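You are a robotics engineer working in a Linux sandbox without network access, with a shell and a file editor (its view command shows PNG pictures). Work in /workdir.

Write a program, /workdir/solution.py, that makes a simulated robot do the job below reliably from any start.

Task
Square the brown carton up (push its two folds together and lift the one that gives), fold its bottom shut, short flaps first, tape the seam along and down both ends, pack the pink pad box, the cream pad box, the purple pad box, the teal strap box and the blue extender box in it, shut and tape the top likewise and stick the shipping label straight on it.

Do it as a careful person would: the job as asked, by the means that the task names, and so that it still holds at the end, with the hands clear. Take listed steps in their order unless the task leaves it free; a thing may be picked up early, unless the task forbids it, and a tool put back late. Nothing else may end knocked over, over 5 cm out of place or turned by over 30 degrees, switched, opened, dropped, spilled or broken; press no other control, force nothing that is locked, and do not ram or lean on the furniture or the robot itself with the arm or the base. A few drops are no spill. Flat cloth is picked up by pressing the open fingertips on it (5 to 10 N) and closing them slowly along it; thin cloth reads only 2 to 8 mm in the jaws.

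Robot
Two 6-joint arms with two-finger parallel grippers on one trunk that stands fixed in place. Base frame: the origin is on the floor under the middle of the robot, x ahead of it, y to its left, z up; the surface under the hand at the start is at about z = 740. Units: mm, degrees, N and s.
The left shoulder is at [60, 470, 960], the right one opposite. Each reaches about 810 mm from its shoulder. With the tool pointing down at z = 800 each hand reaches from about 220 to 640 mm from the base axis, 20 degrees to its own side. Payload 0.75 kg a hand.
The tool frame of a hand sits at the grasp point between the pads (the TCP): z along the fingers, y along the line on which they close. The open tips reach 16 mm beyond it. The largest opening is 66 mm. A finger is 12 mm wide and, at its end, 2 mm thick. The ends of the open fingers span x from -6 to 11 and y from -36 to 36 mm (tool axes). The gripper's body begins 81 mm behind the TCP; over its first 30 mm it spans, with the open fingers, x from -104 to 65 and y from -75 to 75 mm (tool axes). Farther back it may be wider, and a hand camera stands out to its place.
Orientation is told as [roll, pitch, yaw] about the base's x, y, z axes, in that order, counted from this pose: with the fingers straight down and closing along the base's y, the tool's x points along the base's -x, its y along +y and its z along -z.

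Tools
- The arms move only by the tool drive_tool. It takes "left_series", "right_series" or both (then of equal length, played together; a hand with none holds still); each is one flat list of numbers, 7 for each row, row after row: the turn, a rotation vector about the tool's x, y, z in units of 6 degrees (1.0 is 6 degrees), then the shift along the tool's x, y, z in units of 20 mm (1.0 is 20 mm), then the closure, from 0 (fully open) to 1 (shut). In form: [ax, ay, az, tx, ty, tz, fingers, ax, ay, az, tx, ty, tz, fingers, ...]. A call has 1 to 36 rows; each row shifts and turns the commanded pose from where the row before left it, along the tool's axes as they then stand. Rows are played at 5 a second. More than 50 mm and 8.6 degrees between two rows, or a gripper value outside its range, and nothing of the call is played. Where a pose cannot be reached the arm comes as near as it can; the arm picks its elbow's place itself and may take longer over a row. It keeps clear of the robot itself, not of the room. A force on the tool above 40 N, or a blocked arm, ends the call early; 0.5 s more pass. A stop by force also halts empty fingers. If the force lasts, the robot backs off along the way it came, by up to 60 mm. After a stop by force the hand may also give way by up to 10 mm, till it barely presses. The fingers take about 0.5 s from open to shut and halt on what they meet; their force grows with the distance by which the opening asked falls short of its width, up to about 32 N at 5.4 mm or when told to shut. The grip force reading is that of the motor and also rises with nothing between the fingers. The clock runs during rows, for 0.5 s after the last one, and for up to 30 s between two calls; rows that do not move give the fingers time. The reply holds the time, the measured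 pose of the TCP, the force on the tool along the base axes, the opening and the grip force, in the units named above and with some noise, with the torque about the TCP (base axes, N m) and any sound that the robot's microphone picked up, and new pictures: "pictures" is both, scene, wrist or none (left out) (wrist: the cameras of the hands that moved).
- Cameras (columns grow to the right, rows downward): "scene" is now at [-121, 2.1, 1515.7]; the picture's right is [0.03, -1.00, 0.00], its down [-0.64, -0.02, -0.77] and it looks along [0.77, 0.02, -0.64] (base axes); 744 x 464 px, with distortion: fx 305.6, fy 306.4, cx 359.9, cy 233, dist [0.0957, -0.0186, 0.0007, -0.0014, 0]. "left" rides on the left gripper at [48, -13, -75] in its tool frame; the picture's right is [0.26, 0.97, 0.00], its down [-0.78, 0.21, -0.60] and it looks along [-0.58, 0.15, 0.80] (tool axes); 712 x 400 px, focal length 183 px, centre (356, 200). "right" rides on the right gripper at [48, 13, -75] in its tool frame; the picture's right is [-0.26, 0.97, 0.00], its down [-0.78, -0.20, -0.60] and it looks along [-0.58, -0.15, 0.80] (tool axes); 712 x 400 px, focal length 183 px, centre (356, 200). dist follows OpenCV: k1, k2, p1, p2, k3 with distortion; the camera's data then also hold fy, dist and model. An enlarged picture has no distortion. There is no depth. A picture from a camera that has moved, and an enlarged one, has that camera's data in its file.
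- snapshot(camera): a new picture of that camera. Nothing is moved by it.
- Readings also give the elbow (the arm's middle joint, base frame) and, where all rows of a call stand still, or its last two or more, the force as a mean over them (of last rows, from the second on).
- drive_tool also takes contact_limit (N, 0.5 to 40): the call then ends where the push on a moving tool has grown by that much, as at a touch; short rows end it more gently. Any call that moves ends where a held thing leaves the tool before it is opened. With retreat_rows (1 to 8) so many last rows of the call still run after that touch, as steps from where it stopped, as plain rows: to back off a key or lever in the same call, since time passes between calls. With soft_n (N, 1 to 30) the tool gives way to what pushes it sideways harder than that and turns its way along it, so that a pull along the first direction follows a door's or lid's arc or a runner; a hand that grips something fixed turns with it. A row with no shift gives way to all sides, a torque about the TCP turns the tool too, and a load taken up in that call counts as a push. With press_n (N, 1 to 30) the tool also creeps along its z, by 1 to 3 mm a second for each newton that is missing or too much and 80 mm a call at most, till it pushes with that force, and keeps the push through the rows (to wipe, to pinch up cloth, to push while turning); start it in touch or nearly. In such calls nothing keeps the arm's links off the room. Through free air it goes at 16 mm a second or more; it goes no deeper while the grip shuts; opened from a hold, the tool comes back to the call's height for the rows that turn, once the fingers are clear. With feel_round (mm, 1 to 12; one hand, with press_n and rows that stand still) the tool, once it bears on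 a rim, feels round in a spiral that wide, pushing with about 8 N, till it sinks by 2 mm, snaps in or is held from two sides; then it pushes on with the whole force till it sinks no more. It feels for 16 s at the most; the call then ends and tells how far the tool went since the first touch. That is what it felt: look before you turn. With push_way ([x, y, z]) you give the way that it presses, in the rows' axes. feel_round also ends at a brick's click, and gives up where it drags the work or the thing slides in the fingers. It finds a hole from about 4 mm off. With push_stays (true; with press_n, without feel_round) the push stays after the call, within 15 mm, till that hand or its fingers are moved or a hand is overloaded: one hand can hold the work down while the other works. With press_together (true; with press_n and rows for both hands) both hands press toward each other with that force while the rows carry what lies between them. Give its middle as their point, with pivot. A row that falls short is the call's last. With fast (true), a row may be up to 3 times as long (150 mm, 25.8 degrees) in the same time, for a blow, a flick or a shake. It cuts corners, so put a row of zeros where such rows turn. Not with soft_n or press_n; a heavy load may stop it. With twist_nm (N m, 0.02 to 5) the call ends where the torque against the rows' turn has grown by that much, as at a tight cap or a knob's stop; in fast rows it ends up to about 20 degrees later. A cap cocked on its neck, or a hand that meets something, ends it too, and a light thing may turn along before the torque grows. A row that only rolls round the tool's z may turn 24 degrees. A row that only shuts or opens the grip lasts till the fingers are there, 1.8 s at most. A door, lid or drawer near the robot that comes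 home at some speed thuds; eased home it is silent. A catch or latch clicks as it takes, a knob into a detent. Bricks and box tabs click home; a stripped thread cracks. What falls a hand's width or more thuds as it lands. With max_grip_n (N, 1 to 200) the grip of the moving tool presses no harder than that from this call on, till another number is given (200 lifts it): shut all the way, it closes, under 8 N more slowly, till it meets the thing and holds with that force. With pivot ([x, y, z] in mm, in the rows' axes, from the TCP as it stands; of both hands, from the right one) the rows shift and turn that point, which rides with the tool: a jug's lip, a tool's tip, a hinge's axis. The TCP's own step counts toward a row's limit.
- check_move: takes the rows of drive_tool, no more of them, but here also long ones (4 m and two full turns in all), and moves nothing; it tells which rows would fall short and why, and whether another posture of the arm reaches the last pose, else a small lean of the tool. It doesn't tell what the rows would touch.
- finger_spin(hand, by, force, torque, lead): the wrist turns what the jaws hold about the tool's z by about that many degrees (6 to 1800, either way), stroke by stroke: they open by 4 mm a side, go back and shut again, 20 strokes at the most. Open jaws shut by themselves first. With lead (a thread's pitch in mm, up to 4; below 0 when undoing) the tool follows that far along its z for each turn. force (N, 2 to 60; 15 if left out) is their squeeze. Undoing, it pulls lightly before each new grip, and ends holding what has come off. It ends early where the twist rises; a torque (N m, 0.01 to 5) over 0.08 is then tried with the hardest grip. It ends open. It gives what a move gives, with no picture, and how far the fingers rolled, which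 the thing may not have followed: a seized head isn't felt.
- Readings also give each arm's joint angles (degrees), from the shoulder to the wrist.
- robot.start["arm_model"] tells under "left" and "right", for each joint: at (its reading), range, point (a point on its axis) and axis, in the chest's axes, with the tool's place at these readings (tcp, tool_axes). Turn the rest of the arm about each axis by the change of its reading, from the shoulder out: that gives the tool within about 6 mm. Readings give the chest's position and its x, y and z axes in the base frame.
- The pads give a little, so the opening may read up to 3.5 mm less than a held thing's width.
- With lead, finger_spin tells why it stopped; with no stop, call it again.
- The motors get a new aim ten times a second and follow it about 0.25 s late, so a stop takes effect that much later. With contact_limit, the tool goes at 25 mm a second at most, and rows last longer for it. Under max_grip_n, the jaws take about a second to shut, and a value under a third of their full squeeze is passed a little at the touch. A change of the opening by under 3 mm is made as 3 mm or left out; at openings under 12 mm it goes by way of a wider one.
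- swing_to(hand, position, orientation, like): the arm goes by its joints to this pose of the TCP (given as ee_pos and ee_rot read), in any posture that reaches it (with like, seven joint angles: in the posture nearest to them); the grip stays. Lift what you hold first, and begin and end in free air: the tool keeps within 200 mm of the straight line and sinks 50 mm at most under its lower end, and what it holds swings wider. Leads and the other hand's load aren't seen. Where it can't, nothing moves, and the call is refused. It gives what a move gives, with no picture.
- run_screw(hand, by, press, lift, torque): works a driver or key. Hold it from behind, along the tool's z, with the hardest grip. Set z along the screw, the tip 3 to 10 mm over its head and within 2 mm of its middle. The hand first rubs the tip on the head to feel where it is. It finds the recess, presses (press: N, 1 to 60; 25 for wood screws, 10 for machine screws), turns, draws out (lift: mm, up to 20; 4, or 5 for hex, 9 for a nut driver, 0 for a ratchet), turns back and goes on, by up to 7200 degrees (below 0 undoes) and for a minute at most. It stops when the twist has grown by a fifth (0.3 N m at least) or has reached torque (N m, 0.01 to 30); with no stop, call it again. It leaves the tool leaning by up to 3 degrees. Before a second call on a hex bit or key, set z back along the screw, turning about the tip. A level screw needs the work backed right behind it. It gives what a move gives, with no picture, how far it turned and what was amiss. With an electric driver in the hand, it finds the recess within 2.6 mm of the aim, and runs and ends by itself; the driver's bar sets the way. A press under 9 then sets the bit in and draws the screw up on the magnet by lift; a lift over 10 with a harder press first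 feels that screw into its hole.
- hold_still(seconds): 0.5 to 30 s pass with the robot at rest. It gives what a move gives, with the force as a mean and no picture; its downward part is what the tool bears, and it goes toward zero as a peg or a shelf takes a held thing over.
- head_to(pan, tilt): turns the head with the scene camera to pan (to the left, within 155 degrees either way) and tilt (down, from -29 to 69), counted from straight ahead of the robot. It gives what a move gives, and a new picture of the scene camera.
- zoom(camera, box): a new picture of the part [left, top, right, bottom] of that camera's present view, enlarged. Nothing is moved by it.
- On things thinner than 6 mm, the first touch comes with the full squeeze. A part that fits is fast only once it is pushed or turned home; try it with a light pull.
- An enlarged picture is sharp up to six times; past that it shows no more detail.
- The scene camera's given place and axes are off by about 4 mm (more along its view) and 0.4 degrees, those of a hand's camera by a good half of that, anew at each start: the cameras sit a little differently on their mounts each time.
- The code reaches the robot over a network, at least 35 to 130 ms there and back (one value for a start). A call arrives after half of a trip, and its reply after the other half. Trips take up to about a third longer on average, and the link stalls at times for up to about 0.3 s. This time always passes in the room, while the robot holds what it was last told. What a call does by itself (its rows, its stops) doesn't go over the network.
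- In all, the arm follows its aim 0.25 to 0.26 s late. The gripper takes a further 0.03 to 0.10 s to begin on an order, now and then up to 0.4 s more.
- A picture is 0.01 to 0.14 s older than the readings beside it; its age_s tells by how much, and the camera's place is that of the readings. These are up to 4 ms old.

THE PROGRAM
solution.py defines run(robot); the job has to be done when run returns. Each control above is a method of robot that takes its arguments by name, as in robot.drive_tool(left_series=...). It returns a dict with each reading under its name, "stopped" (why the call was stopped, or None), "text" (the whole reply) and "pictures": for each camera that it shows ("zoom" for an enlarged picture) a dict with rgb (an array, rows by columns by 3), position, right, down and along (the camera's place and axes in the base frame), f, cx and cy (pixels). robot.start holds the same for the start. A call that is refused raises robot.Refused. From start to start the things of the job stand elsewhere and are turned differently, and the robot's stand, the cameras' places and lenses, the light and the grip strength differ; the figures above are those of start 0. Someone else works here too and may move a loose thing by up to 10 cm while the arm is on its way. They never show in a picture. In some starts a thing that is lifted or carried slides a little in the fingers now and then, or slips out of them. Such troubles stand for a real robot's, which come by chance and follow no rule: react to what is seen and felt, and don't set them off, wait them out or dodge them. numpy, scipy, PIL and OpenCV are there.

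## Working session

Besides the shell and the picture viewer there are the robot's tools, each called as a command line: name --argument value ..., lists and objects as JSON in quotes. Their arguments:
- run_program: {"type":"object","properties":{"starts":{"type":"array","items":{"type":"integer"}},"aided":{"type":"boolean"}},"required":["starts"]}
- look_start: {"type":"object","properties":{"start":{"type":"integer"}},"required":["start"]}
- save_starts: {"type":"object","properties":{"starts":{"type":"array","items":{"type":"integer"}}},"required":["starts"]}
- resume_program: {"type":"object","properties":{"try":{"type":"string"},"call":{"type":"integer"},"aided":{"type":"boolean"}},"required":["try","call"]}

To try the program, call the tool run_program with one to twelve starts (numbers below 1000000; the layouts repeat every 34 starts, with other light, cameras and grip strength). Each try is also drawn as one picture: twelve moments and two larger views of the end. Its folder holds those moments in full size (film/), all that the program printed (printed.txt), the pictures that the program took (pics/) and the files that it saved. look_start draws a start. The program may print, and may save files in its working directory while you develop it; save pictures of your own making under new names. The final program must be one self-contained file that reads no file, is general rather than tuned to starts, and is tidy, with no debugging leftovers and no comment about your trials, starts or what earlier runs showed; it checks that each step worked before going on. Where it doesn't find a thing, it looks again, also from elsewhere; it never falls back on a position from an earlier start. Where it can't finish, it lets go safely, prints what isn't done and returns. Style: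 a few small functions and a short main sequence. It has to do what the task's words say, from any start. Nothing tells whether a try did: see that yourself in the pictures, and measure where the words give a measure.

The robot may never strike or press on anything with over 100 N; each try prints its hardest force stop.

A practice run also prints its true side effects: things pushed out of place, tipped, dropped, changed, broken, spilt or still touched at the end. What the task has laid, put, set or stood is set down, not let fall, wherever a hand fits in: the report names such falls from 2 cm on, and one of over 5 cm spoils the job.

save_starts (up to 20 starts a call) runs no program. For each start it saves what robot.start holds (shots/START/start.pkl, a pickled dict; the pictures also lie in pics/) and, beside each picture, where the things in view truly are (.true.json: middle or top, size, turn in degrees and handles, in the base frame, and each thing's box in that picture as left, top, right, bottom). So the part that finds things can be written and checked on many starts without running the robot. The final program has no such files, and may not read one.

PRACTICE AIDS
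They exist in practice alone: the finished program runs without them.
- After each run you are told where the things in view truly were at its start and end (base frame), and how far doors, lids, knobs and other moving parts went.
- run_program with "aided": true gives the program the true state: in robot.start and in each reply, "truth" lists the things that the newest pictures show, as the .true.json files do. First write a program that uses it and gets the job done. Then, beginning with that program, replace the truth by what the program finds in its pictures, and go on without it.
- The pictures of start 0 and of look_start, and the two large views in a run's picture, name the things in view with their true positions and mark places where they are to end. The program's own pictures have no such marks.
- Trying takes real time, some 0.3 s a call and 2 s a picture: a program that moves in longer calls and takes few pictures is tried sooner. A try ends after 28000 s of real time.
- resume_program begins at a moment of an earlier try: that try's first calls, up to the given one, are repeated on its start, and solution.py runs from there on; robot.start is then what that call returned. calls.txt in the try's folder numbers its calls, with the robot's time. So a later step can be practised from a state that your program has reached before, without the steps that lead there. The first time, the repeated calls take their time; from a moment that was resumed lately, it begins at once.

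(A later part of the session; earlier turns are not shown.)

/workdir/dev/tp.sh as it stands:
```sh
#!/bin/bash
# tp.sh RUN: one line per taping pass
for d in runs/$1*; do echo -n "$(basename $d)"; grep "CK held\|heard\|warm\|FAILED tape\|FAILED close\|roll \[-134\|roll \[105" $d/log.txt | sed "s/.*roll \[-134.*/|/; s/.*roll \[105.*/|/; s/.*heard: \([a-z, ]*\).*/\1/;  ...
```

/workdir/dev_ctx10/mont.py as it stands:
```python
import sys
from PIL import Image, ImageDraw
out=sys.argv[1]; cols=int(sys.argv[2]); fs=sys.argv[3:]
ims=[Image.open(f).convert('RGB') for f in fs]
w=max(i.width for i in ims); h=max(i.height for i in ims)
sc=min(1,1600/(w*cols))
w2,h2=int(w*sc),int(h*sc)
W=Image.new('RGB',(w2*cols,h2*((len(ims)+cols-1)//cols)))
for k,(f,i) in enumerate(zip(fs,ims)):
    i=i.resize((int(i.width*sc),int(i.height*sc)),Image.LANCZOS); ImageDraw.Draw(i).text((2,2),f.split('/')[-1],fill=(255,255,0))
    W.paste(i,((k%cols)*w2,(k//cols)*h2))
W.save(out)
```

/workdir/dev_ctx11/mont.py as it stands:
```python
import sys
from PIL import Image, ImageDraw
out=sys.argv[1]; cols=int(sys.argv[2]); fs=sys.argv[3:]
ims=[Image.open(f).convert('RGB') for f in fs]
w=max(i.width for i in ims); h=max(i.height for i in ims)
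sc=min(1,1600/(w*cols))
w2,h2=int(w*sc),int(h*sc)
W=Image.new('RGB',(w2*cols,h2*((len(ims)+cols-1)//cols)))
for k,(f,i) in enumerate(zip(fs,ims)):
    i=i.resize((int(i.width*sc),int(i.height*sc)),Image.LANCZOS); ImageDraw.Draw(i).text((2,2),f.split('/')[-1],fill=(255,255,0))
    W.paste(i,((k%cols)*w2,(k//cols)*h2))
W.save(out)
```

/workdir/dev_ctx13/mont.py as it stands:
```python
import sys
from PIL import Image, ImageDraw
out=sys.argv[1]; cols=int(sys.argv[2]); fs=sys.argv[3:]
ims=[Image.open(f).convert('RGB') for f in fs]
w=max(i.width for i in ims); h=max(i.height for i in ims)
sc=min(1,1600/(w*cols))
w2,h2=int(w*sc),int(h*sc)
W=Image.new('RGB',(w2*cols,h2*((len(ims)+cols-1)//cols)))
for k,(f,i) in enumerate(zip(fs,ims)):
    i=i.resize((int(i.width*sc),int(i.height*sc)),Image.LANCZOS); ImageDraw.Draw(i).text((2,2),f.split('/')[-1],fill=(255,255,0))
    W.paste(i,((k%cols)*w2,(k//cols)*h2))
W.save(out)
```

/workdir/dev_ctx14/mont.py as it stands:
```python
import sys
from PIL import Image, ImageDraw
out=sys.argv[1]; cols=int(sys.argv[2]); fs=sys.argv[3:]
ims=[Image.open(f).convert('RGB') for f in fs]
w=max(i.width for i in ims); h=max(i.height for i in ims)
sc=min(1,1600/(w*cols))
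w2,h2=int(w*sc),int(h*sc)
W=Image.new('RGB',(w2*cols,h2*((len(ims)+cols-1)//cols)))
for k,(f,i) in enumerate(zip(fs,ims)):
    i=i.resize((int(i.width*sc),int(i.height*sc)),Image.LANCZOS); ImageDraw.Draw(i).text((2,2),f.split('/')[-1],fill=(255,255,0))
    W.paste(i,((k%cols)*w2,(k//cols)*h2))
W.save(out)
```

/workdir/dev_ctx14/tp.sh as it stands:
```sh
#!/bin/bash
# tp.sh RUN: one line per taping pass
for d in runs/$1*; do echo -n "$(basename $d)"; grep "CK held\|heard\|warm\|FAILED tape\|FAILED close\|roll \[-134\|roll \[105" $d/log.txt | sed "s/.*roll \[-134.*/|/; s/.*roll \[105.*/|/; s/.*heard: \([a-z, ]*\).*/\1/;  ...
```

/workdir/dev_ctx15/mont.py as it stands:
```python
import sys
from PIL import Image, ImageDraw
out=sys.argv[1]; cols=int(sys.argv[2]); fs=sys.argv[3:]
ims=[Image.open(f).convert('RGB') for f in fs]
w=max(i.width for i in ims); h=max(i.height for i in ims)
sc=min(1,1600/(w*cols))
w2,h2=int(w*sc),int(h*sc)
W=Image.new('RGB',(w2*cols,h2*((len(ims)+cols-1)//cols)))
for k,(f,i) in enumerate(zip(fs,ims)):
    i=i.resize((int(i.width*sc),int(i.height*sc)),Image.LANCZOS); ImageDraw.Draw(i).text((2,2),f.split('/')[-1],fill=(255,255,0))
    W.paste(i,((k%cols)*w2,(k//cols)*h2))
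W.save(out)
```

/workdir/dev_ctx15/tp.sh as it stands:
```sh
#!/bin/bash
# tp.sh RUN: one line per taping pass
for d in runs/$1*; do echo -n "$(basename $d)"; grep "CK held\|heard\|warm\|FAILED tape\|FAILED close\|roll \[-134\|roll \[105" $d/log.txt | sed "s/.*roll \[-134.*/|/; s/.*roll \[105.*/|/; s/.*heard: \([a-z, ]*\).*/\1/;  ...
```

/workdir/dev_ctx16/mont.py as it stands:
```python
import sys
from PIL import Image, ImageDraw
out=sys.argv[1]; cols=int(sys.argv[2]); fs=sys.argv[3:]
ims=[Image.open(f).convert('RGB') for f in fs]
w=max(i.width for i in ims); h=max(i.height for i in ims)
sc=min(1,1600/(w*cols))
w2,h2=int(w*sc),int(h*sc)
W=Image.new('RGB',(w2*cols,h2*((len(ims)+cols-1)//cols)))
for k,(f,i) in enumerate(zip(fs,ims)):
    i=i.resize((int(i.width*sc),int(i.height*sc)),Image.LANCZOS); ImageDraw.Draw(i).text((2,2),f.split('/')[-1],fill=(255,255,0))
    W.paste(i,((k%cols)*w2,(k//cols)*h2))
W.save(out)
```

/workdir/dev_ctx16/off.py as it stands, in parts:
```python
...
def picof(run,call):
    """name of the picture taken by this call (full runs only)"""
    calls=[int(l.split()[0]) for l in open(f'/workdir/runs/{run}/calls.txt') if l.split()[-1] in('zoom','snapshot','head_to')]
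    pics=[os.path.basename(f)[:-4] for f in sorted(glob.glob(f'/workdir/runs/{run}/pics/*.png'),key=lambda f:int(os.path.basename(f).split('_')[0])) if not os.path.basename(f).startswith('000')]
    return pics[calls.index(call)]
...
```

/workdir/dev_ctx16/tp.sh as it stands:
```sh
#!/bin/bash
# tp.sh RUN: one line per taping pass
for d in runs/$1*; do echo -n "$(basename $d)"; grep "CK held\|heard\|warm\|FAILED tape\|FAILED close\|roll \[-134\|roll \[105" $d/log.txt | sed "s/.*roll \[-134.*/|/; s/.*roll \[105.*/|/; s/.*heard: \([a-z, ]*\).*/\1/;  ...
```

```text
truly, at the end (base frame, mm): brown carton middle [478.0, -183.0, 792.0], turned -74.0 degrees; shipping label middle [352.0, -214.0, 845.0], turned 14.0 degrees; brown carton back top flap middle [351.0, -212.0, 843.0], turned to 90.0 degrees (shut 90.0, open 0.0); brown carton right top flap middle [416.0, -279.0, 839.0], turned to 89.9 degrees (shut 90.0, open 0.0); brown carton back wall middle [309.0, -224.0, 792.0], turned to 88.1 degrees (shut 90.0, open 0.0); brown carton right wall middle [426.0, -321.0, 792.0], turned to 91.9 degrees (shut 90.0, open 0.0); brown carton front top flap middle [436.0, -195.0, 843.0], turned to 90.2 degrees (shut 90.0, open 0.0); brown carton left top flap middle [371.0, -128.0, 839.0], turned to 89.9 degrees (shut 90.0, open 0.0); red tape gun middle [444.0, -464.0, 769.0], turned -10.0 degrees
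truly, parts that move: brown carton front bottom flap turns from 90 (shut) to 0 (open) degrees: 0 at the start, 0 to 90.3 on the way, 90 at the end; brown carton left bottom flap turns from 90 (shut) to 0 (open) degrees: 0 at the start, 0 to 101.1 on the way, 89.7 at the end; brown carton back bottom flap turns from 90 (shut) to 0 (open) degrees: 0 at the start, 0 to 90.3 on the way, 90 at the end; brown carton left wall turns from 90 (shut) to 0 (open) degrees: 2 at the start, 2 to 135 on the way, 91.9 at the end; brown carton back wall turns from 90 (shut) to 0 (open) degrees: 178 at the start, 45 to 178 on the way, 88.1 at the end; brown carton left top flap turns from 90 (shut) to 0 (open) degrees: 0 at the start, -2.2 to 100.3 on the way, 89.9 at the end; brown carton front top flap turns from 90 (shut) to 0 (open) degrees: 0 at the start, 0 to 90.3 on the way, 90.2 at the end; brown carton back top flap turns from 90 (shut) to 0 (open) degrees: 0 at the start, -1 to 90.3 on the way, 90 at the end

start 118: the program ran to its end; ended at 1289 s after 884 calls; force stops 0; side effects: none; picture: runs/106_start118/film.png
truly, at the start (base frame, mm): brown carton middle [368.0, 72.0, 742.0], turned -81.0 degrees; pink pad box middle [360.0, 280.0, 767.0], turned 177.0 degrees; brown carton inside top [324.0, 65.0, 828.0], turned -81.0 degrees; cream pad box middle [505.0, 267.0, 767.0], turned 172.0 degrees; purple pad box middle [323.0, 370.0, 767.0], turned 175.0 degrees; teal strap box middle [445.0, 359.0, 764.0], turned 178.0 degrees; blue extender box middle [557.0, 349.0, 764.0], turned 171.0 degrees; shipping label middle [607.0, -150.0, 815.0], turned -128.0 degrees; brown carton front bottom flap middle [275.0, 58.0, 742.0], turned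 to 0.0 degrees (shut 90.0, open 0.0); brown carton left bottom flap middle [273.0, 93.0, 749.0], turned to 0.0 degrees (shut 90.0, open 0.0); brown carton left wall middle [362.0, 107.0, 749.0], turned to 2.0 degrees (shut 90.0, open 0.0); brown carton back bottom flap middle [302.0, -110.0, 752.0], turned to 0.0 degrees (shut 90.0, open 0.0); brown carton back wall middle [395.0, -95.0, 752.0], turned to 178.0 degrees (shut 90.0, open 0.0); brown carton left top flap middle [451.0, 121.0, 749.0], turned to 0.0 degrees (shut 90.0, open 0.0); brown carton front top flap middle [460.0, 87.0, 742.0], turned to 0.0 degrees (shut 90.0, open 0.0); brown carton back top flap middle [487.0, -80.0, 752.0], turned to 0.0 degrees (shut 90.0, open 0.0)
truly, at the end (base frame, mm): brown carton middle [465.0, -159.0, 792.0], turned -73.0 degrees; shipping label middle [339.0, -194.0, 845.0], turned 17.0 degrees; brown carton right top flap middle [407.0, -257.0, 839.0], turned to 89.8 degrees (shut 90.0, open 0.0); brown carton back top flap middle [339.0, -192.0, 843.0], turned to 89.9 degrees (shut 90.0, open 0.0); brown carton back wall middle [298.0, -205.0, 792.0], turned to 88.1 degrees (shut 90.0, open 0.0); brown carton right wall middle [418.0, -299.0, 792.0], turned to 91.9 degrees (shut 90.0, open 0.0); brown carton front top flap middle [424.0, -172.0, 843.0], turned to 90.1 degrees (shut 90.0, open 0.0); red tape gun middle [419.0, -383.0, 769.0], turned 2.0 degrees; brown carton left top flap middle [357.0, -108.0, 839.0], turned to 89.8 degrees (shut 90.0, open 0.0); goods board middle [434.0, 317.0, 744.0], turned 85.0 degrees
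truly, parts that move: brown carton front bottom flap turns from 90 (shut) to 0 (open) degrees: 0 at the start, 0 to 90.3 on the way, 90 at the end; brown carton left bottom flap turns from 90 (shut) to 0 (open) degrees: 0 at the start, 0 to 94.9 on the way, 89.7 at the end; brown carton left wall turns from 90 (shut) to 0 (open) degrees: 2 at the start, 2 to 135 on the way, 91.9 at the end; brown carton back bottom flap turns from 90 (shut) to 0 (open) degrees: 0 at the start, 0 to 90.3 on the way, 90 at the end; brown carton back wall turns from 90 (shut) to 0 (open) degrees: 178 at the start, 45 to 178 on the way, 88.1 at the end; brown carton left top flap turns from 90 (shut) to 0 (open) degrees: 0 at the start, -2.4 to 93.5 on the way, 89.8 at the end; brown carton front top flap turns from 90 (shut) to 0 (open) degrees: 0 at the start, 0 to 90.3 on the way, 90.1 at the end; brown carton back top flap turns from 90 (shut) to 0 (open) degrees: 0 at the start, -0.9 to 90.3 on the way, 89.9 at the end

start 122: the program ran to its end; ended at 1250 s after 883 calls; force stops 0; side effects: none; picture: runs/106_start122/film.png
truly, at the start (base frame, mm): brown carton middle [480.0, -56.0, 742.0], turned -77.0 degrees; pink pad box middle [513.0, 248.0, 767.0], turned 8.0 degrees; brown carton inside top [437.0, -66.0, 828.0], turned -77.0 degrees; cream pad box middle [368.0, 234.0, 767.0], turned 3.0 degrees; purple pad box middle [566.0, 167.0, 767.0], turned 6.0 degrees; teal strap box middle [444.0, 155.0, 764.0], turned 9.0 degrees; blue extender box middle [332.0, 144.0, 764.0], turned 2.0 degrees; shipping label middle [716.0, -279.0, 815.0], turned -95.0 degrees; brown carton left bottom flap middle [384.0, -43.0, 749.0], turned to 0.0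 degrees (shut 90.0, open 0.0); brown carton front bottom flap middle [389.0, -78.0, 742.0], turned to 0.0 degrees (shut 90.0, open 0.0); brown carton left wall middle [472.0, -22.0, 749.0], turned to 2.0 degrees (shut 90.0, open 0.0); goods board middle [447.0, 199.0, 744.0], turned -84.0 degrees; brown carton back bottom flap middle [428.0, -243.0, 752.0], turned to 0.0 degrees (shut 90.0, open 0.0); brown carton back wall middle [520.0, -221.0, 752.0], turned to 178.0 degrees (shut 90.0, open 0.0); brown carton left top flap middle [559.0, -1.0, 749.0], turned to 0.0 degrees (shut 90.0, open 0.0); brown carton front top flap middle [571.0, -34.0, 742.0], turned to 0.0 degrees (shut 90.0, open 0.0)
truly, at the end (base frame, mm): brown carton middle [483.0, -184.0, 792.0], turned -73.0 degrees; shipping label middle [357.0, -215.0, 845.0], turned 16.0 degrees; brown carton back top flap middle [357.0, -216.0, 843.0], turned to 90.0 degrees (shut 90.0, open 0.0); brown carton right top flap middle [423.0, -281.0, 839.0], turned to 89.9 degrees (shut 90.0, open 0.0); brown carton back wall middle [315.0, -228.0, 792.0], turned to 88.1 degrees (shut 90.0, open 0.0); brown carton right wall middle [434.0, -323.0, 792.0], turned to 91.9 degrees (shut 90.0, open 0.0); brown carton front top flap middle [442.0, -196.0, 843.0], turned to 90.1 degrees (shut 90.0, open 0.0); brown carton left top flap middle [375.0, -131.0, 839.0], turned to 89.9 degrees (shut 90.0, open 0.0); red tape gun middle [467.0, -504.0, 769.0], turned 2.0 degrees
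truly, parts that move: brown carton left bottom flap turns from 90 (shut) to 0 (open) degrees: 0 at the start, 0 to 96.9 on the way, 89.7 at the end; brown carton front bottom flap turns from 90 (shut) to 0 (open) degrees: 0 at the start, 0 to 90.3 on the way, 90 at the end; brown carton left wall turns from 90 (shut) to 0 (open) degrees: 2 at the start, 2 to 135 on the way, 91.9 at the end; brown carton back bottom flap turns from 90 (shut) to 0 (open) degrees: 0 at the start, 0 to 90.3 on the way, 90 at the end; brown carton back wall turns from 90 (shut) to 0 (open) degrees: 178 at the start, 45 to 178 on the way, 88.1 at the end; brown carton left top flap turns from 90 (shut) to 0 (open) degrees: 0 at the start, 0 to 90.5 on the way, 89.9 at the end; brown carton front top flap turns from 90 (shut) to 0 (open) degrees: 0 at the start, 0 to 90.3 on the way, 90.1 at the end; brown carton right bottom flap turns from 90 (shut) to 0 (open) degrees: -0 at the start, -0 to 100.3 on the way, 89.7 at the end

start 111: the program ran to its end; ended at 1506 s after 1017 calls; force stops 0; side effects: none; picture: runs/106_start111/film.png
truly, at the start (base frame, mm): brown carton middle [456.0, 27.0, 742.0], turned -94.0 degrees; pink pad box middle [565.0, 323.0, 767.0], turned 2.0 degrees; brown carton inside top [412.0, 30.0, 828.0], turned -94.0 degrees; cream pad box middle [420.0, 323.0, 767.0], turned -3.0 degrees; purple pad box middle [610.0, 237.0, 767.0], turned 0.0 degrees; teal strap box middle [487.0, 237.0, 764.0], turned 3.0 degrees; blue extender box middle [375.0, 237.0, 764.0], turned -4.0 degrees; shipping label middle [686.0, -223.0, 815.0], turned -94.0 degrees; brown carton back bottom flap middle [351.0, -136.0, 752.0], turned to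 0.0 degrees (shut 90.0, open 0.0); brown carton front bottom flap middle [363.0, 33.0, 742.0], turned to 0.0 degrees (shut 90.0, open 0.0); brown carton left bottom flap middle [369.0, 68.0, 749.0], turned to 0.0 degrees (shut 90.0, open 0.0); brown carton back wall middle [445.0, -143.0, 752.0], turned to 178.0 degrees (shut 90.0, open 0.0); goods board middle [495.0, 280.0, 744.0], turned -90.0 degrees; brown carton left wall middle [459.0, 62.0, 749.0], turned to 2.0 degrees (shut 90.0, open 0.0); brown carton back top flap middle [538.0, -149.0, 752.0], turned to 0.0 degrees (shut 90.0, open 0.0); brown carton front top flap middle [550.0, 20.0, 742.0], turned to 0.0 degrees (shut 90.0, open 0.0)
truly, at the end (base frame, mm): brown carton middle [489.0, -176.0, 792.0], turned -74.0 degrees; shipping label middle [363.0, -204.0, 845.0], turned 15.0 degrees; brown carton back top flap middle [362.0, -205.0, 843.0], turned to 90.1 degrees (shut 90.0, open 0.0); brown carton right top flap middle [427.0, -272.0, 839.0], turned to 89.9 degrees (shut 90.0, open 0.0); brown carton back wall middle [320.0, -217.0, 792.0], turned to 88.0 degrees (shut 90.0, open 0.0); brown carton right wall middle [437.0, -314.0, 792.0], turned to 92.0 degrees (shut 90.0, open 0.0); brown carton front top flap middle [447.0, -188.0, 843.0], turned to 90.1 degrees (shut 90.0, open 0.0); brown carton left top flap middle [382.0, -121.0, 839.0], turned to 89.9 degrees (shut 90.0, open 0.0); brown carton back bottom flap middle [362.0, -205.0, 742.0], turned to 90.0 degrees (shut 90.0, open 0.0)
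truly, parts that move: brown carton back bottom flap turns from 90 (shut) to 0 (open) degrees: 0 at the start, 0 to 90.3 on the way, 90 at the end; brown carton front bottom flap turns from 90 (shut) to 0 (open) degrees: 0 at the start, 0 to 90.3 on the way, 90 at the end; brown carton left bottom flap turns from 90 (shut) to 0 (open) degrees: 0 at the start, 0 to 94 on the way, 89.7 at the end; brown carton back wall turns from 90 (shut) to 0 (open) degrees: 178 at the start, 45 to 178 on the way, 88 at the end; brown carton left wall turns from 90 (shut) to 0 (open) degrees: 2 at the start, 2 to 135 on the way, 92 at the end; brown carton back top flap turns from 90 (shut) to 0 (open) degrees: 0 at the start, -1.2 to 90.3 on the way, 90.1 at the end; brown carton front top flap turns from 90 (shut) to 0 (open) degrees: 0 at the start, -0.5 to 90.3 on the way, 90.1 at the end; brown carton left top flap turns from 90 (shut) to 0 (open) degrees: 0 at the start, -2.5 to 94.4 on the way, 89.9 at the end
square_up: the carton has not opened
square_up: the carton has not opened
pack: the cream box is not in the hand

start 129: the program ran to its end; ended at 744 s after 537 calls; force stops 0; side effects: none; picture: runs/106_start129/film.png
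truly, at the start (base frame, mm): pink pad box middle [562.0, 152.0, 767.0], turned -2.0 degrees; brown carton inside top [426.0, -123.0, 828.0], turned -100.0 degrees; cream pad box middle [418.0, 161.0, 767.0], turned -7.0 degrees; purple pad box middle [602.0, 63.0, 767.0], turned -4.0 degrees; teal strap box middle [479.0, 71.0, 764.0], turned -1.0 degrees; blue extender box middle [368.0, 78.0, 764.0], turned -8.0 degrees; shipping label middle [685.0, -367.0, 815.0], turned -98.0 degrees; brown carton back bottom flap middle [348.0, -282.0, 752.0], turned to 0.0 degrees (shut 90.0, open 0.0); brown carton front bottom flap middle [377.0, -115.0, 742.0], turned to 0.0 degrees (shut 90.0, open 0.0); brown carton left bottom flap middle [387.0, -81.0, 749.0], turned to 0.0 degrees (shut 90.0, open 0.0); brown carton back wall middle [440.0, -299.0, 752.0], turned to 178.0 degrees (shut 90.0, open 0.0); brown carton left wall middle [476.0, -97.0, 749.0], turned to 2.0 degrees (shut 90.0, open 0.0); brown carton back top flap middle [532.0, -315.0, 752.0], turned to 0.0 degrees (shut 90.0, open 0.0); goods board middle [490.0, 113.0, 744.0], turned -94.0 degrees; brown carton front top flap middle [562.0, -148.0, 742.0], turned to 0.0 degrees (shut 90.0, open 0.0); brown carton left top flap middle [564.0, -112.0, 749.0], turned to 0.0 degrees (shut 90.0, open 0.0)
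truly, at the end (base frame, mm): brown carton middle [465.0, -191.0, 792.0], turned -71.0 degrees; pink pad box middle [395.0, -18.0, 766.0], turned -3.0 degrees; cream pad box middle [417.0, 164.0, 767.0], turned -7.0 degrees; purple pad box middle [601.0, 66.0, 767.0], turned -4.0 degrees; teal strap box middle [481.0, 81.0, 764.0], turned 0.0 degrees; blue extender box middle [367.0, 82.0, 764.0], turned -8.0 degrees; shipping label middle [685.0, -367.0, 815.0], turned -98.0 degrees; brown carton back top flap middle [300.0, -243.0, 886.0], turned to 1.2 degrees (shut 90.0, open 0.0); brown carton right top flap middle [422.0, -332.0, 882.0], turned to 0.1 degrees (shut 90.0, open 0.0); brown carton back wall middle [299.0, -243.0, 792.0], turned to 88.4 degrees (shut 90.0, open 0.0); brown carton right wall middle [422.0, -332.0, 792.0], turned to 91.6 degrees (shut 90.0, open 0.0); brown carton front top flap middle [465.0, -191.0, 886.0], turned to 0.1 degrees (shut 90.0, open 0.0); brown carton left top flap middle [342.0, -102.0, 882.0], turned to 0.1 degrees (shut 90.0, open 0.0); brown carton right bottom flap middle [409.0, -291.0, 745.0], turned to 89.8 degrees (shut 90.0, open 0.0); brown carton left wall middle [342.0, -102.0, 792.0], turned to 91.6 degrees (shut 90.0, open 0.0)
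truly, parts that move: brown carton back bottom flap turns from 90 (shut) to 0 (open) degrees: 0 at the start, 0 to 90.3 on the way, 90.1 at the end; brown carton front bottom flap turns from 90 (shut) to 0 (open) degrees: 0 at the start, 0 to 90.3 on the way, 90.1 at the end; brown carton left bottom flap turns from 90 (shut) to 0 (open) degrees: 0 at the start, 0 to 94.1 on the way, 89.8 at the end; brown carton back wall turns from 90 (shut) to 0 (open) degrees: 178 at the start, 45 to 178 on the way, 88.4 at the end; brown carton left wall turns from 90 (shut) to 0 (open) degrees: 2 at the start, 2 to 135 on the way, 91.6 at the end; brown carton back top flap turns from 90 (shut) to 0 (open) degrees: 0 at the start, -0.2 to 3.6 on the way, 1.2 at the end; brown carton front top flap turns from 90 (shut) to 0 (open) degrees: 0 at the start, 0 to 3.2 on the way, 0.1 at the end; brown carton left top flap turns from 90 (shut) to 0 (open) degrees: 0 at the start, 0 to 0.1 on the way, 0.1 at the end
pack: a finger has landed on the pink box
pack: the pink box is not in the hand
pack: the pink box is not in the hand
pack: the pink is not seen in its place
pack: the pink is not seen in its place
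EXC Failed('pack did not work')

start 136: the program ran to its end; ended at 1344 s after 883 calls; force stops 0; side effects: none; picture: runs/106_start136/film.png
truly, at the start (base frame, mm): pink pad box middle [533.0, 262.0, 767.0], turned -9.0 degrees; brown carton inside top [379.0, -34.0, 828.0], turned -111.0 degrees; cream pad box middle [391.0, 290.0, 767.0], turned -14.0 degrees; purple pad box middle [560.0, 169.0, 767.0], turned -11.0 degrees; teal strap box middle [440.0, 193.0, 764.0], turned -8.0 degrees; blue extender box middle [330.0, 214.0, 764.0], turned -15.0 degrees; shipping label middle [717.0, -228.0, 815.0], turned -115.0 degrees; brown carton left bottom flap middle [349.0, 15.0, 749.0], turned to 0.0 degrees (shut 90.0, open 0.0); brown carton back bottom flap middle [273.0, -175.0, 752.0], turned to 0.0 degrees (shut 90.0, open 0.0); brown carton front bottom flap middle [333.0, -17.0, 742.0], turned to 0.0 degrees (shut 90.0, open 0.0); goods board middle [456.0, 233.0, 744.0], turned -101.0 degrees; brown carton back wall middle [360.0, -209.0, 752.0], turned to 178.0 degrees (shut 90.0, open 0.0); brown carton left wall middle [433.0, -17.0, 749.0], turned to 2.0 degrees (shut 90.0, open 0.0); brown carton back top flap middle [448.0, -242.0, 752.0], turned to 0.0 degrees (shut 90.0, open 0.0); brown carton left top flap middle [517.0, -49.0, 749.0], turned to 0.0 degrees (shut 90.0, open 0.0); brown carton front top flap middle [508.0, -83.0, 742.0], turned to 0.0 degrees (shut 90.0, open 0.0)
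truly, at the end (base frame, mm): brown carton middle [476.0, -209.0, 792.0], turned -68.0 degrees; shipping label middle [353.0, -254.0, 845.0], turned 22.0 degrees; brown carton back top flap middle [353.0, -253.0, 843.0], turned to 90.0 degrees (shut 90.0, open 0.0); brown carton right top flap middle [426.0, -312.0, 839.0], turned to 89.9 degrees (shut 90.0, open 0.0); brown carton back wall middle [313.0, -269.0, 792.0], turned to 88.1 degrees (shut 90.0, open 0.0); brown carton left top flap middle [363.0, -167.0, 839.0], turned to 89.9 degrees (shut 90.0, open 0.0); brown carton front top flap middle [436.0, -226.0, 843.0], turned to 90.1 degrees (shut 90.0, open 0.0); brown carton right wall middle [440.0, -352.0, 792.0], turned to 91.9 degrees (shut 90.0, open 0.0); brown carton left wall middle [348.0, -127.0, 792.0], turned to 91.9 degrees (shut 90.0, open 0.0); red tape gun middle [474.0, -446.0, 769.0], turned -12.0 degrees
truly, parts that move: brown carton left bottom flap turns from 90 (shut) to 0 (open) degrees: 0 at the start, 0 to 97.2 on the way, 89.7 at the end; brown carton back bottom flap turns from 90 (shut) to 0 (open) degrees: 0 at the start, 0 to 90.3 on the way, 90 at the end; brown carton front bottom flap turns from 90 (shut) to 0 (open) degrees: 0 at the start, 0 to 90.3 on the way, 90 at the end; brown carton back wall turns from 90 (shut) to 0 (open) degrees: 178 at the start, 45 to 178 on the way, 88.1 at the end; brown carton left wall turns from 90 (shut) to 0 (open) degrees: 2 at the start, 2 to 135 on the way, 91.9 at the end; brown carton back top flap turns from 90 (shut) to 0 (open) degrees: 0 at the start, -1.3 to 90.3 on the way, 90 at the end; brown carton left top flap turns from 90 (shut) to 0 (open) degrees: 0 at the start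, -1.9 to 100.5 on the way, 89.9 at the end; brown carton front top flap turns from 90 (shut) to 0 (open) degrees: 0 at the start, -0.5 to 90.3 on the way, 90.1 at the end
pack: the teal box is not in the hand
```

```bash
cd /workdir && grep -n FAILED runs/106_start*/log.txt | cut -c1-200; bash dev/tp.sh 106 2>&1 | cut -c1-200
```

```text
runs/106_start111/log.txt:41:[92] FAILED square_up the carton has not opened C [441.0, 36.0, 742.0] -80.0 tilt 0 back.wall=178 left.wall=2
runs/106_start111/log.txt:68:[150] FAILED square_up the carton has not opened C [440.0, 54.0, 742.0] -80.0 tilt 0 back.wall=178 left.wall=2
runs/106_start111/log.txt:290:[574] FAILED pack the cream box is not in the hand C [489.0, -170.0, 792.0] -72.0 tilt 90 back.b=90 back.wall=88 front.b=90 left.b=90 left.wall=92
runs/106_start119/log.txt:279:[543] FAILED pack a move was cut short: stopped in row 6 (left hand): the held thing left the tool; the commanded pose is now the measured one C(old) [484.0, -170.0, 792.
runs/106_start119/log.txt:428:[791] FAILED close a move was cut short: stopped in row 4 (right hand): the held thing left the tool; the commanded pose is now the measured one C [474.0, -178.0, 792.0] 
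runs/106_start124/log.txt:168:[305] FAILED close the tape does not stick all along C [257.0, -249.0, 876.0] -84.0 tilt 90 back.b=90 back.wall=89 front.b=90 left.b=90 right.b=90 right.wall=91
runs/106_start127/log.txt:43:[92] FAILED square_up the carton has not opened C [403.0, 15.0, 742.0] -81.0 tilt 0 back.wall=178 left.wall=2
runs/106_start129/log.txt:223:[423] FAILED pack a finger has landed on the pink box C [465.0, -191.0, 792.0] -71.0 tilt 90 back.b=90 back.wall=88 front.b=90 left.b=90 left.wall=92
runs/106_start129/log.txt:237:[448] FAILED pack the pink box is not in the hand C [465.0, -191.0, 792.0] -71.0 tilt 90 back.wall=88 front.b=90 left.b=90 left.wall=92 right.b=90
runs/106_start129/log.txt:251:[480] FAILED pack the pink box is not in the hand C [465.0, -191.0, 792.0] -71.0 tilt 90 back.wall=88 front.b=90 left.b=90 left.wall=92 right.b=90
runs/106_start129/log.txt:263:[504] FAILED pack the pink is not seen in its place C [465.0, -191.0, 792.0] -71.0 tilt 90 back.wall=88 front.b=90 left.b=90 left.wall=92
runs/106_start129/log.txt:275:[523] FAILED pack the pink is not seen in its place C [465.0, -191.0, 792.0] -71.0 tilt 90 back.wall=88 front.b=90 left.b=90 left.wall=92
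runs/106_start130/log.txt:187:[329] FAILED close the tape does not stick all along C [299.0, -209.0, 876.0] -71.0 tilt 90 back.b=90 back.wall=88 front.b=90 left.b=90 right.b=90 right.wall=92
runs/106_start136/log.txt:276:[542] FAILED pack the teal box is not in the hand C [486.0, -169.0, 792.0] -72.0 tilt 90 back.wall=88 left.b=90 left.wall=92
106_start111
   [308]bottom:rr|rrrrrrrrr|rrrS s=1.09 l=1.14 r=1.15
   [851]top:rr|rrrrrrrrr|rrS s=1.05 l=1.21 r=1.05
106_start115
   [193]bottom:rr|rrrrrrrrr|rrS s=1.06 l=1.04 r=1.19
   [689]top:rr|rrrrrrrrr|rrrS s=1.08 l=1.07 r=1.15
106_start118
   [201]bottom:rr|rrrrrrrrr|rrrS s=1.13 l=1.17 r=1.08
   [706]top:rr|rrrrrrrrrr|rrS s=1.1 l=1.15 r=1.75
106_start119
   [187]bottom:rr|rrrrrrrrr|rrS s=1.11 l=1.11 r=1.11
   [702]top:rr|rrrrrrrrr|rrrSthud F(a move was cut) s=1.12 l=1.19 r=1.09
106_start122
   [196]bottom:rr|rrrrrrrrr|rrS s=1.12 l=1.09 r=1.15
   [710]top:rr|rrrrrrrrr|rrrS, rS s=1.13 l=1.13 r=1.01
106_start124
   [182]bottom:rr|rrrrrrrrr|rS s=1.09 l=0.5 r=1.03 F(the tape does ) s=1.08 l=0.51 r=1.03
   [353]bottom+:rr|rrrrrrrrr|rrrS s=1.08 l=1.13 r=1.02
   [837]top:rr|rrrrrrrrr|rrS s=1.11 l=1.16 r=1.34
106_start125
   [196]bottom:rr|rrrrrrrrrr|rrS s=1.07 l=1.05 r=1.05
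   [713]top:rr|rrrrrrrrr|rrS s=1.05 l=1.11 r=1.08
106_start126
   [191]bottom:rr|rrrrrrrrr|rrrS s=1.1 l=1.07 r=1.03
   [668]top:rr|rrrrrrrrr|rrS s=1.07 l=1.19 r=1.64
106_start127
   [250]bottom:rr|rrrrrrrrr|rrS s=1.08 l=1.02 r=1.02
   [745]top:rr|rrrrrrrrr|rrrS s=1.09 l=1.12 r=1.65
106_start129
   [192]bottom:r|rrrrrrrrr|rrS s=1.02 l=0.99 r=1.07
106_start130
   [194]bottom:rr|rrrrrrrrr|SrS s=1.08 l=0.52 r=1.0 F(the tape does ) s=1.09 l=0.53 r=1.02
   [376]bottom+:rr|rrrrrrrrr|rrS s=1.11 l=1.16 r=1.01
   [889]top:rr|rrrrrrrrrr|rrrS s=1.05 l=1.16 r=1.6
106_start136
   [187]bottom:rr|rrrrrrrrr|rrS s=1.11 l=1.16 r=1.18
   [711]top:rr|rrrrrrrrr|rrrS s=1.13 l=1.24 r=1.24
```

```bash
cd /workdir && awk '/FAILED/{f=1} {print NR": "$0}' runs/106_start129/log.txt | grep -v "^[0-9]*: \[" | tail -75 | cut -c1-230
```

```text
4:     1.1   -0.7   -0.8   -1.1    1.4   -0.     0.1    0.1    1.1    0.2    1.3]
278:   File "solution.py", line 1919, in run
279:     try: exec(CODE,env)
280:          ~~~~^^^^^^^^^^
281:   File "<string>", line 1, in <module>
282:   File "solution.py", line 1949, in job
283:     attempt(g,*step); ck(name)
284:     ~~~~~~~^^^^^^^^^
285:   File "solution.py", line 1844, in attempt
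286:     raise Failed(f"{step.__name__} did not work")
287: <run_path>.Failed: pack did not work
288: 
```

```bash
cd /workdir && sed -n 205,276p runs/106_start129/log.txt | cut -c1-260
```

```text
[387]   locate carton with its top open scene [ 382.3 -220.   -71.2] score 0.84 match 0.86
[387]   locate carton with its top loose scene [ 383.1 -220.7  -71.6] score 0.52 match 0.52
[387]   locate carton with its top shut scene [ 383.4 -220.8  -71.7] score 0.52 match 0.46
[388]   locate carton with its top open scene [ 382.3 -220.   -71.3] score 0.84 match 0.87
[389]   locate pink scene [569.2 151.9  -2.4] score 0.93 match 1.00
[389]   best -7 ('right', array([569.2, 151.9,  -2.4]), (20, 0))
[389]   best 14 ('left', array([569.2, 151.9,  -2.4]), (20, 0))
[389]   best 22 [335. -15. -20.]
[392]   locate pink left [564.7 151.5  -2.5] score 0.91 match 1.00
[392]   seen [569.2 151.9  -2.4] [564.7 151.5  -2.5] [562.0, 155.0, 767.0] yaw -2.0 tilt 0 [689.0, 360.0, 772.0] yaw None tilt None
[399]   astride L p[567.4 152.8 784.4] e[ 0.2  1.4 -0.6] er[0.  0.3 0.3] F[ 2. -0.  4.] w65.5
[399]   at box L p[567.4 152.8 784.4] e[ 0.2  1.4 -0.6] er[0.  0.3 0.3] F[ 2. -0.  4.] w65.5
[401]   lifted (20, 0) 50.6 [562.0, 157.0, 824.0] yaw -2.0 tilt 0 [689.0, 360.0, 772.0] yaw None tilt None
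[410]   put [335.0, -14.0, 763.0] yaw -20.0 tilt 1 OLD [689.0, 360.0, 772.0] yaw None tilt None C [465.0, -191.0, 792.0] -71.0 tilt 90 back.b=90 back.wall=88 front.b=90 left.b=90 left.wall=92 L p[338.9 -16.5 777.4] e[ 1.6 -0.6  0.4] er[0.  0.1 0. ] F[-5.  9.  
[415]   locate pink scene [334.4 -16.5 -20.1] score 0.93 match 0.99
[419]   locate pink right [336.4 -16.7 -20.2] score 0.95 match 1.00
[419]   seen [334.4 -16.5 -20.1] [336.4 -16.7 -20.2] [335.0, -14.0, 759.0] yaw -20.0 tilt 0 OLD [689.0, 360.0, 772.0] yaw None tilt None
[423]   astride R p[343.4  -9.8 794.8] e[ 4.6  7.7 17.7] er[ 2.1 -1.3 -0.1] F[-3. -8. 16.] w66.0
[423] FAILED pack a finger has landed on the pink box C [465.0, -191.0, 792.0] -71.0 tilt 90 back.b=90 back.wall=88 front.b=90 left.b=90 left.wall=92
[423]   where L p[ 218.5  400.8 1099.6] e[-1.5  0.8 -0.4] er[-0.   0.3  0.3] F[ 5. -3.  2.] w60.5 R p[343.4  -9.8 794.8] e[ 4.6  7.7 17.7] er[ 2.1 -1.3 -0.1] F[-3. -8. 16.] w66.0
[437]   locate carton with its top open scene [ 382.5 -220.1  -71.4] score 0.84 match 0.87
[437]   locate carton with its top loose scene [ 383.1 -220.4  -71.5] score 0.51 match 0.51
[437]   locate carton with its top shut scene [ 383.4 -220.8  -71.7] score 0.52 match 0.47
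[438]   locate carton with its top open scene [ 382.4 -220.1  -71.3] score 0.84 match 0.87
[439]   locate pink scene [402.6 -18.6  -4.8] score 0.67 match 0.45
[439]   best -6 ('right', array([402.6, -18.6,  -4.8]), (20, 0))
[439]   best 11 ('left', array([402.6, -18.6,  -4.8]), (20, -12))
[439]   best 22 [335. -15. -20.]
[443]   locate pink left [409.3 -18.9  -4.8] score 0.71 match 0.47
[443]   seen [402.6 -18.6  -4.8] [409.3 -18.9  -4.8] [393.0, -9.0, 766.0] yaw -4.0 tilt 90 OLD [689.0, 360.0, 772.0] yaw None tilt None
[447]   astride L p[412.2 -14.1 774.4] e[ 0.1  1.9 -0.3] er[ 0.1  0.1 -0.1] F[-1. -0.  5.] w65.5
[447]   at box L p[412.2 -14.1 774.4] e[ 0.1  1.9 -0.3] er[ 0.1  0.1 -0.1] F[-1. -0.  5.] w65.5
[448] FAILED pack the pink box is not in the hand C [465.0, -191.0, 792.0] -71.0 tilt 90 back.wall=88 front.b=90 left.b=90 left.wall=92 right.b=90
[448]   where L p[413.2 -13.3 773.6] e[ 1.2  2.7 -1.1] er[ 0.  -0.1 -0. ] F[-4.  6.  5.] w37.5 R p[ 218.7 -400.7 1099.9] e[-1.3 -0.7 -0.1] er[ 0.1 -0.  -0.2] F[3. 3. 1.] w66.0
[465]   locate carton with its top open scene [ 382.6 -220.1  -71.4] score 0.82 match 0.87
[465]   locate carton with its top loose scene [ 383.3 -220.5  -71.5] score 0.51 match 0.51
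[465]   locate carton with its top shut scene [ 383.4 -220.7  -71.6] score 0.51 match 0.47
[466]   locate carton with its top open scene [ 382.7 -220.1  -71.4] score 0.84 match 0.89
[467]   locate pink scene [402.3 -24.4  -3.1] score 0.67 match 0.46
[467]   best -9 ('right', array([402.3, -24.4, 176.9]), (20, 0))
[467]   best 11 ('left', array([402.3, -24.4,  -3.1]), (30, -12))
[467]   best 18 [335. -15.   0.]
[470]   locate pink left [413.8 -23.5  -3.6] score 0.72 match 0.43
[470]   seen [402.3 -24.4  -3.1] [413.8 -23.5  -3.6] [393.0, -14.0, 766.0] yaw -3.0 tilt 90 OLD [689.0, 360.0, 772.0] yaw None tilt None
[478]   astride L p[415.2 -23.3 776.8] e[ 1.2 -2.7  3.3] er[-0.3 -0.1  0.2] F[-7. 12.  5.] w66.0
[479]   at box L p[412.7 -19.1 769.4] e[-1.3  1.5 -4.2] er[ 0.   0.1 -0.3] F[ 3. -4.  1.] w66.0
[480] FAILED pack the pink box is not in the hand C [465.0, -191.0, 792.0] -71.0 tilt 90 back.wall=88 front.b=90 left.b=90 left.wall=92 right.b=90
[480]   where L p[412.9 -18.1 768.6] e[-1.1  2.5 -5. ] er[ 0.2  0.2 -0.3] F[ 1. -2.  3.] w38.0 R p[ 219.6 -400.  1099.8] e[-0.4  0.  -0.2] er[ 0.1 -0.1  0.2] F[3. 2. 2.] w66.0
[498]   locate carton with its top open scene [ 382.2 -220.   -71.2] score 0.84 match 0.87
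[498]   locate carton with its top loose scene [ 383.5 -220.7  -71.7] score 0.52 match 0.51
[498]   locate carton with its top shut scene [ 383.5 -221.1  -71.8] score 0.51 match 0.48
[499]   locate carton with its top open scene [ 382.4 -220.1  -71.3] score 0.84 match 0.87
[500]   locate pink scene [404.3 -27.8  -4. ] score 0.67 match 0.46
[500]   best -13 ('right', array([404.3, -27.8, 176. ]), (20, 0))
[500]   best 11 ('left', array([404.3, -27.8,  -4. ]), (40, -12))
[500]   best 17 [335. -15.   0.]
[504]   locate pink left [430.6 -20.3  -0.6] score 0.75 match 0.45
[504]   seen [404.3 -27.8  -4. ] [430.6 -20.3  -0.6] [395.0, -18.0, 766.0] yaw -3.0 tilt 90 OLD [689.0, 360.0, 772.0] yaw None tilt None
[504] FAILED pack the pink is not seen in its place C [465.0, -191.0, 792.0] -71.0 tilt 90 back.wall=88 front.b=90 left.b=90 left.wall=92
[504]   where L p[334.4  -6.  851.5] e[-1.7 -2.3  0.9] er[-0.2  0.2  0. ] F[-0. -4.  5.] w66.0 R p[ 219.6 -399.9 1099.9] e[-0.4  0.1 -0.1] er[ 0.1  0.1 -0. ] F[6. 1. 5.] w66.0
[518]   locate carton with its top open scene [ 382.5 -220.2  -71.4] score 0.82 match 0.89
[518]   locate carton with its top loose scene [ 383.1 -220.3  -71.5] score 0.52 match 0.51
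[518]   locate carton with its top shut scene [ 383.2 -220.6  -71.6] score 0.51 match 0.49
[519]   locate carton with its top open scene [ 382.6 -220.2  -71.4] score 0.84 match 0.87
[520]   locate pink scene [405.3 -14.4  -3.9] score 0.66 match 0.46
[520]   best -3 ('right', array([405.3, -14.4,  -3.9]), (20, 0))
[520]   best 11 ('left', array([405.3, -14.4,  -3.9]), (40, 0))
[520]   best 22 [335. -15. -20.]
[523]   locate pink left [425.6 -22.5  -8.9] score 0.74 match 0.44
[523]   seen [405.3 -14.4  -3.9] [425.6 -22.5  -8.9] [395.0, -18.0, 766.0] yaw -3.0 tilt 90 OLD [689.0, 360.0, 772.0] yaw None tilt None
[523] FAILED pack the pink is not seen in its place C [465.0, -191.0, 792.0] -71.0 tilt 90 back.wall=88 front.b=90 left.b=90 left.wall=92
[523]   where L p[333.7 -10.7 856.3] e[-2.  -1.   1.6] er[-0.4  0.1 -0.3] F[ 2. -3.  5.] w66.0 R p[ 220.1 -400.4 1100. ] e[ 0.1 -0.4 -0. ] er[-0.1  0.1 -0. ] F[6. 1. 4.] w66.0
```

```bash
cd /workdir && ls runs/106_start129/pics | awk -F_ '$1>=414 && $1<=440' | grep png | tr '\n' ' '; sed -n 416,437p runs/106_start129/calls.txt | cut -c1-200; grep -n "^\[42[0-9]\]" runs/106_start129/*.txt | cut -c1-200 | head
```

```text
432_zoom.png 433_zoom.png 434_zoom.png 435_zoom.png 438_left.png 416 583.8 s swing_to
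417 585.2 s swing_to
418 587.6 s drive_tool
419 587.7 s snapshot
420 589.8 s drive_tool
421 590.8 s drive_tool
422 591.7 s drive_tool
423 593.5 s drive_tool
424 593.6 s snapshot
425 595.4 s drive_tool
426 596.8 s drive_tool
427 597.9 s drive_tool
428 599.3 s drive_tool
429 600.5 s drive_tool
430 601.8 s drive_tool
431 603.0 s drive_tool
432 604.2 s drive_tool
433 605.2 s swing_to
434 607.6 s drive_tool
435 609.0 s swing_to
436 610.3 s swing_to
437 610.4 s zoom
runs/106_start129/log.txt:222:[423]   astride R p[343.4  -9.8 794.8] e[ 4.6  7.7 17.7] er[ 2.1 -1.3 -0.1] F[-3. -8. 16.] w66.0
runs/106_start129/log.txt:223:[423] FAILED pack a finger has landed on the pink box C [465.0, -191.0, 792.0] -71.0 tilt 90 back.b=90 back.wall=88 front.b=90 left.b=90 left.wall=92
runs/106_start129/log.txt:224:[423]   where L p[ 218.5  400.8 1099.6] e[-1.5  0.8 -0.4] er[-0.   0.3  0.3] F[ 5. -3.  2.] w60.5 R p[343.4  -9.8 794.8] e[ 4.6  7.7 17.7] er[ 2.1 -1.3 -0.1] F[-3. -8. 16
```

```bash
cd /workdir && grep -n "def picof" -A10 dev/off.py | head -14; ls runs/106_start129/ runs/106_start129/pics | head -30 | tr '\n' ' '; cat > /tmp/p.py <<'EOF'
exec(open('/workdir/dev/off.py').read())
print(picof('106_start129',419),picof('106_start129',424),picof('106_start129',439))
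EOF
python3 /tmp/p.py 2>&1 | cut -c1-300 | tail -3
```

```text
47:def picof(run,call):
48-    """name of the picture taken by this call (full runs only)"""
49-    calls=[int(l.split()[0]) for l in open(f'/workdir/runs/{run}/calls.txt') if l.split()[-1] in('zoom','snapshot','head_to')]
50-    pics=[os.path.basename(f)[:-4] for f in sorted(glob.glob(f'/workdir/runs/{run}/pics/*.png'),key=lambda f:int(os.path.basename(f).split('_')[0])) if not os.path.basename(f).startswith('000')]
51-    return pics[calls.index(call)]
52-def ckcall(run,ck): return int(open(f'/workdir/runs/{run}/ck_{ck}.txt').read().split()[0])
runs/106_start129/: at.pkl calls.txt ck_bottom.pkl ck_bottom.txt ck_calibrate.pkl ck_calibrate.txt ck_held_bottom.pkl ck_held_bottom.txt ck_lay_on_side.pkl ck_lay_on_side.txt ck_square_up.pkl ck_square_up.txt ck_stand_upright.pkl ck_stand_upright.txt ck_survey.pkl ck_survey.txt ck_turn_bottom_up.pkl ck_turn_bottom_up.txt film film.png kp.txt log.txt pics printed.txt solution.py  runs/106_start129/pics: 000_left.json 000_left.png 466_right 471_scene 486_zoom
```

```bash
cd /workdir && P=runs/106_start129/pics; python3 dev/mont.py view/a.png 2 $P/465_zoom.png $P/466_right.png $P/471_scene.png $P/486_zoom.png 2>&1 | tail -1; ls $P | grep "^46[0-9].*png"
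```

```text
FileNotFoundError: [Errno 2] No such file or directory: 'runs/106_start129/pics/465_zoom.png'
462_zoom.png
466_right.png
```

```bash
cd /workdir && P=runs/106_start129/pics; python3 dev/mont.py view/a.png 2 $P/462_zoom.png $P/466_right.png $P/471_scene.png $P/486_zoom.png 2>&1 | tail -1
```

```text
(no output)
```

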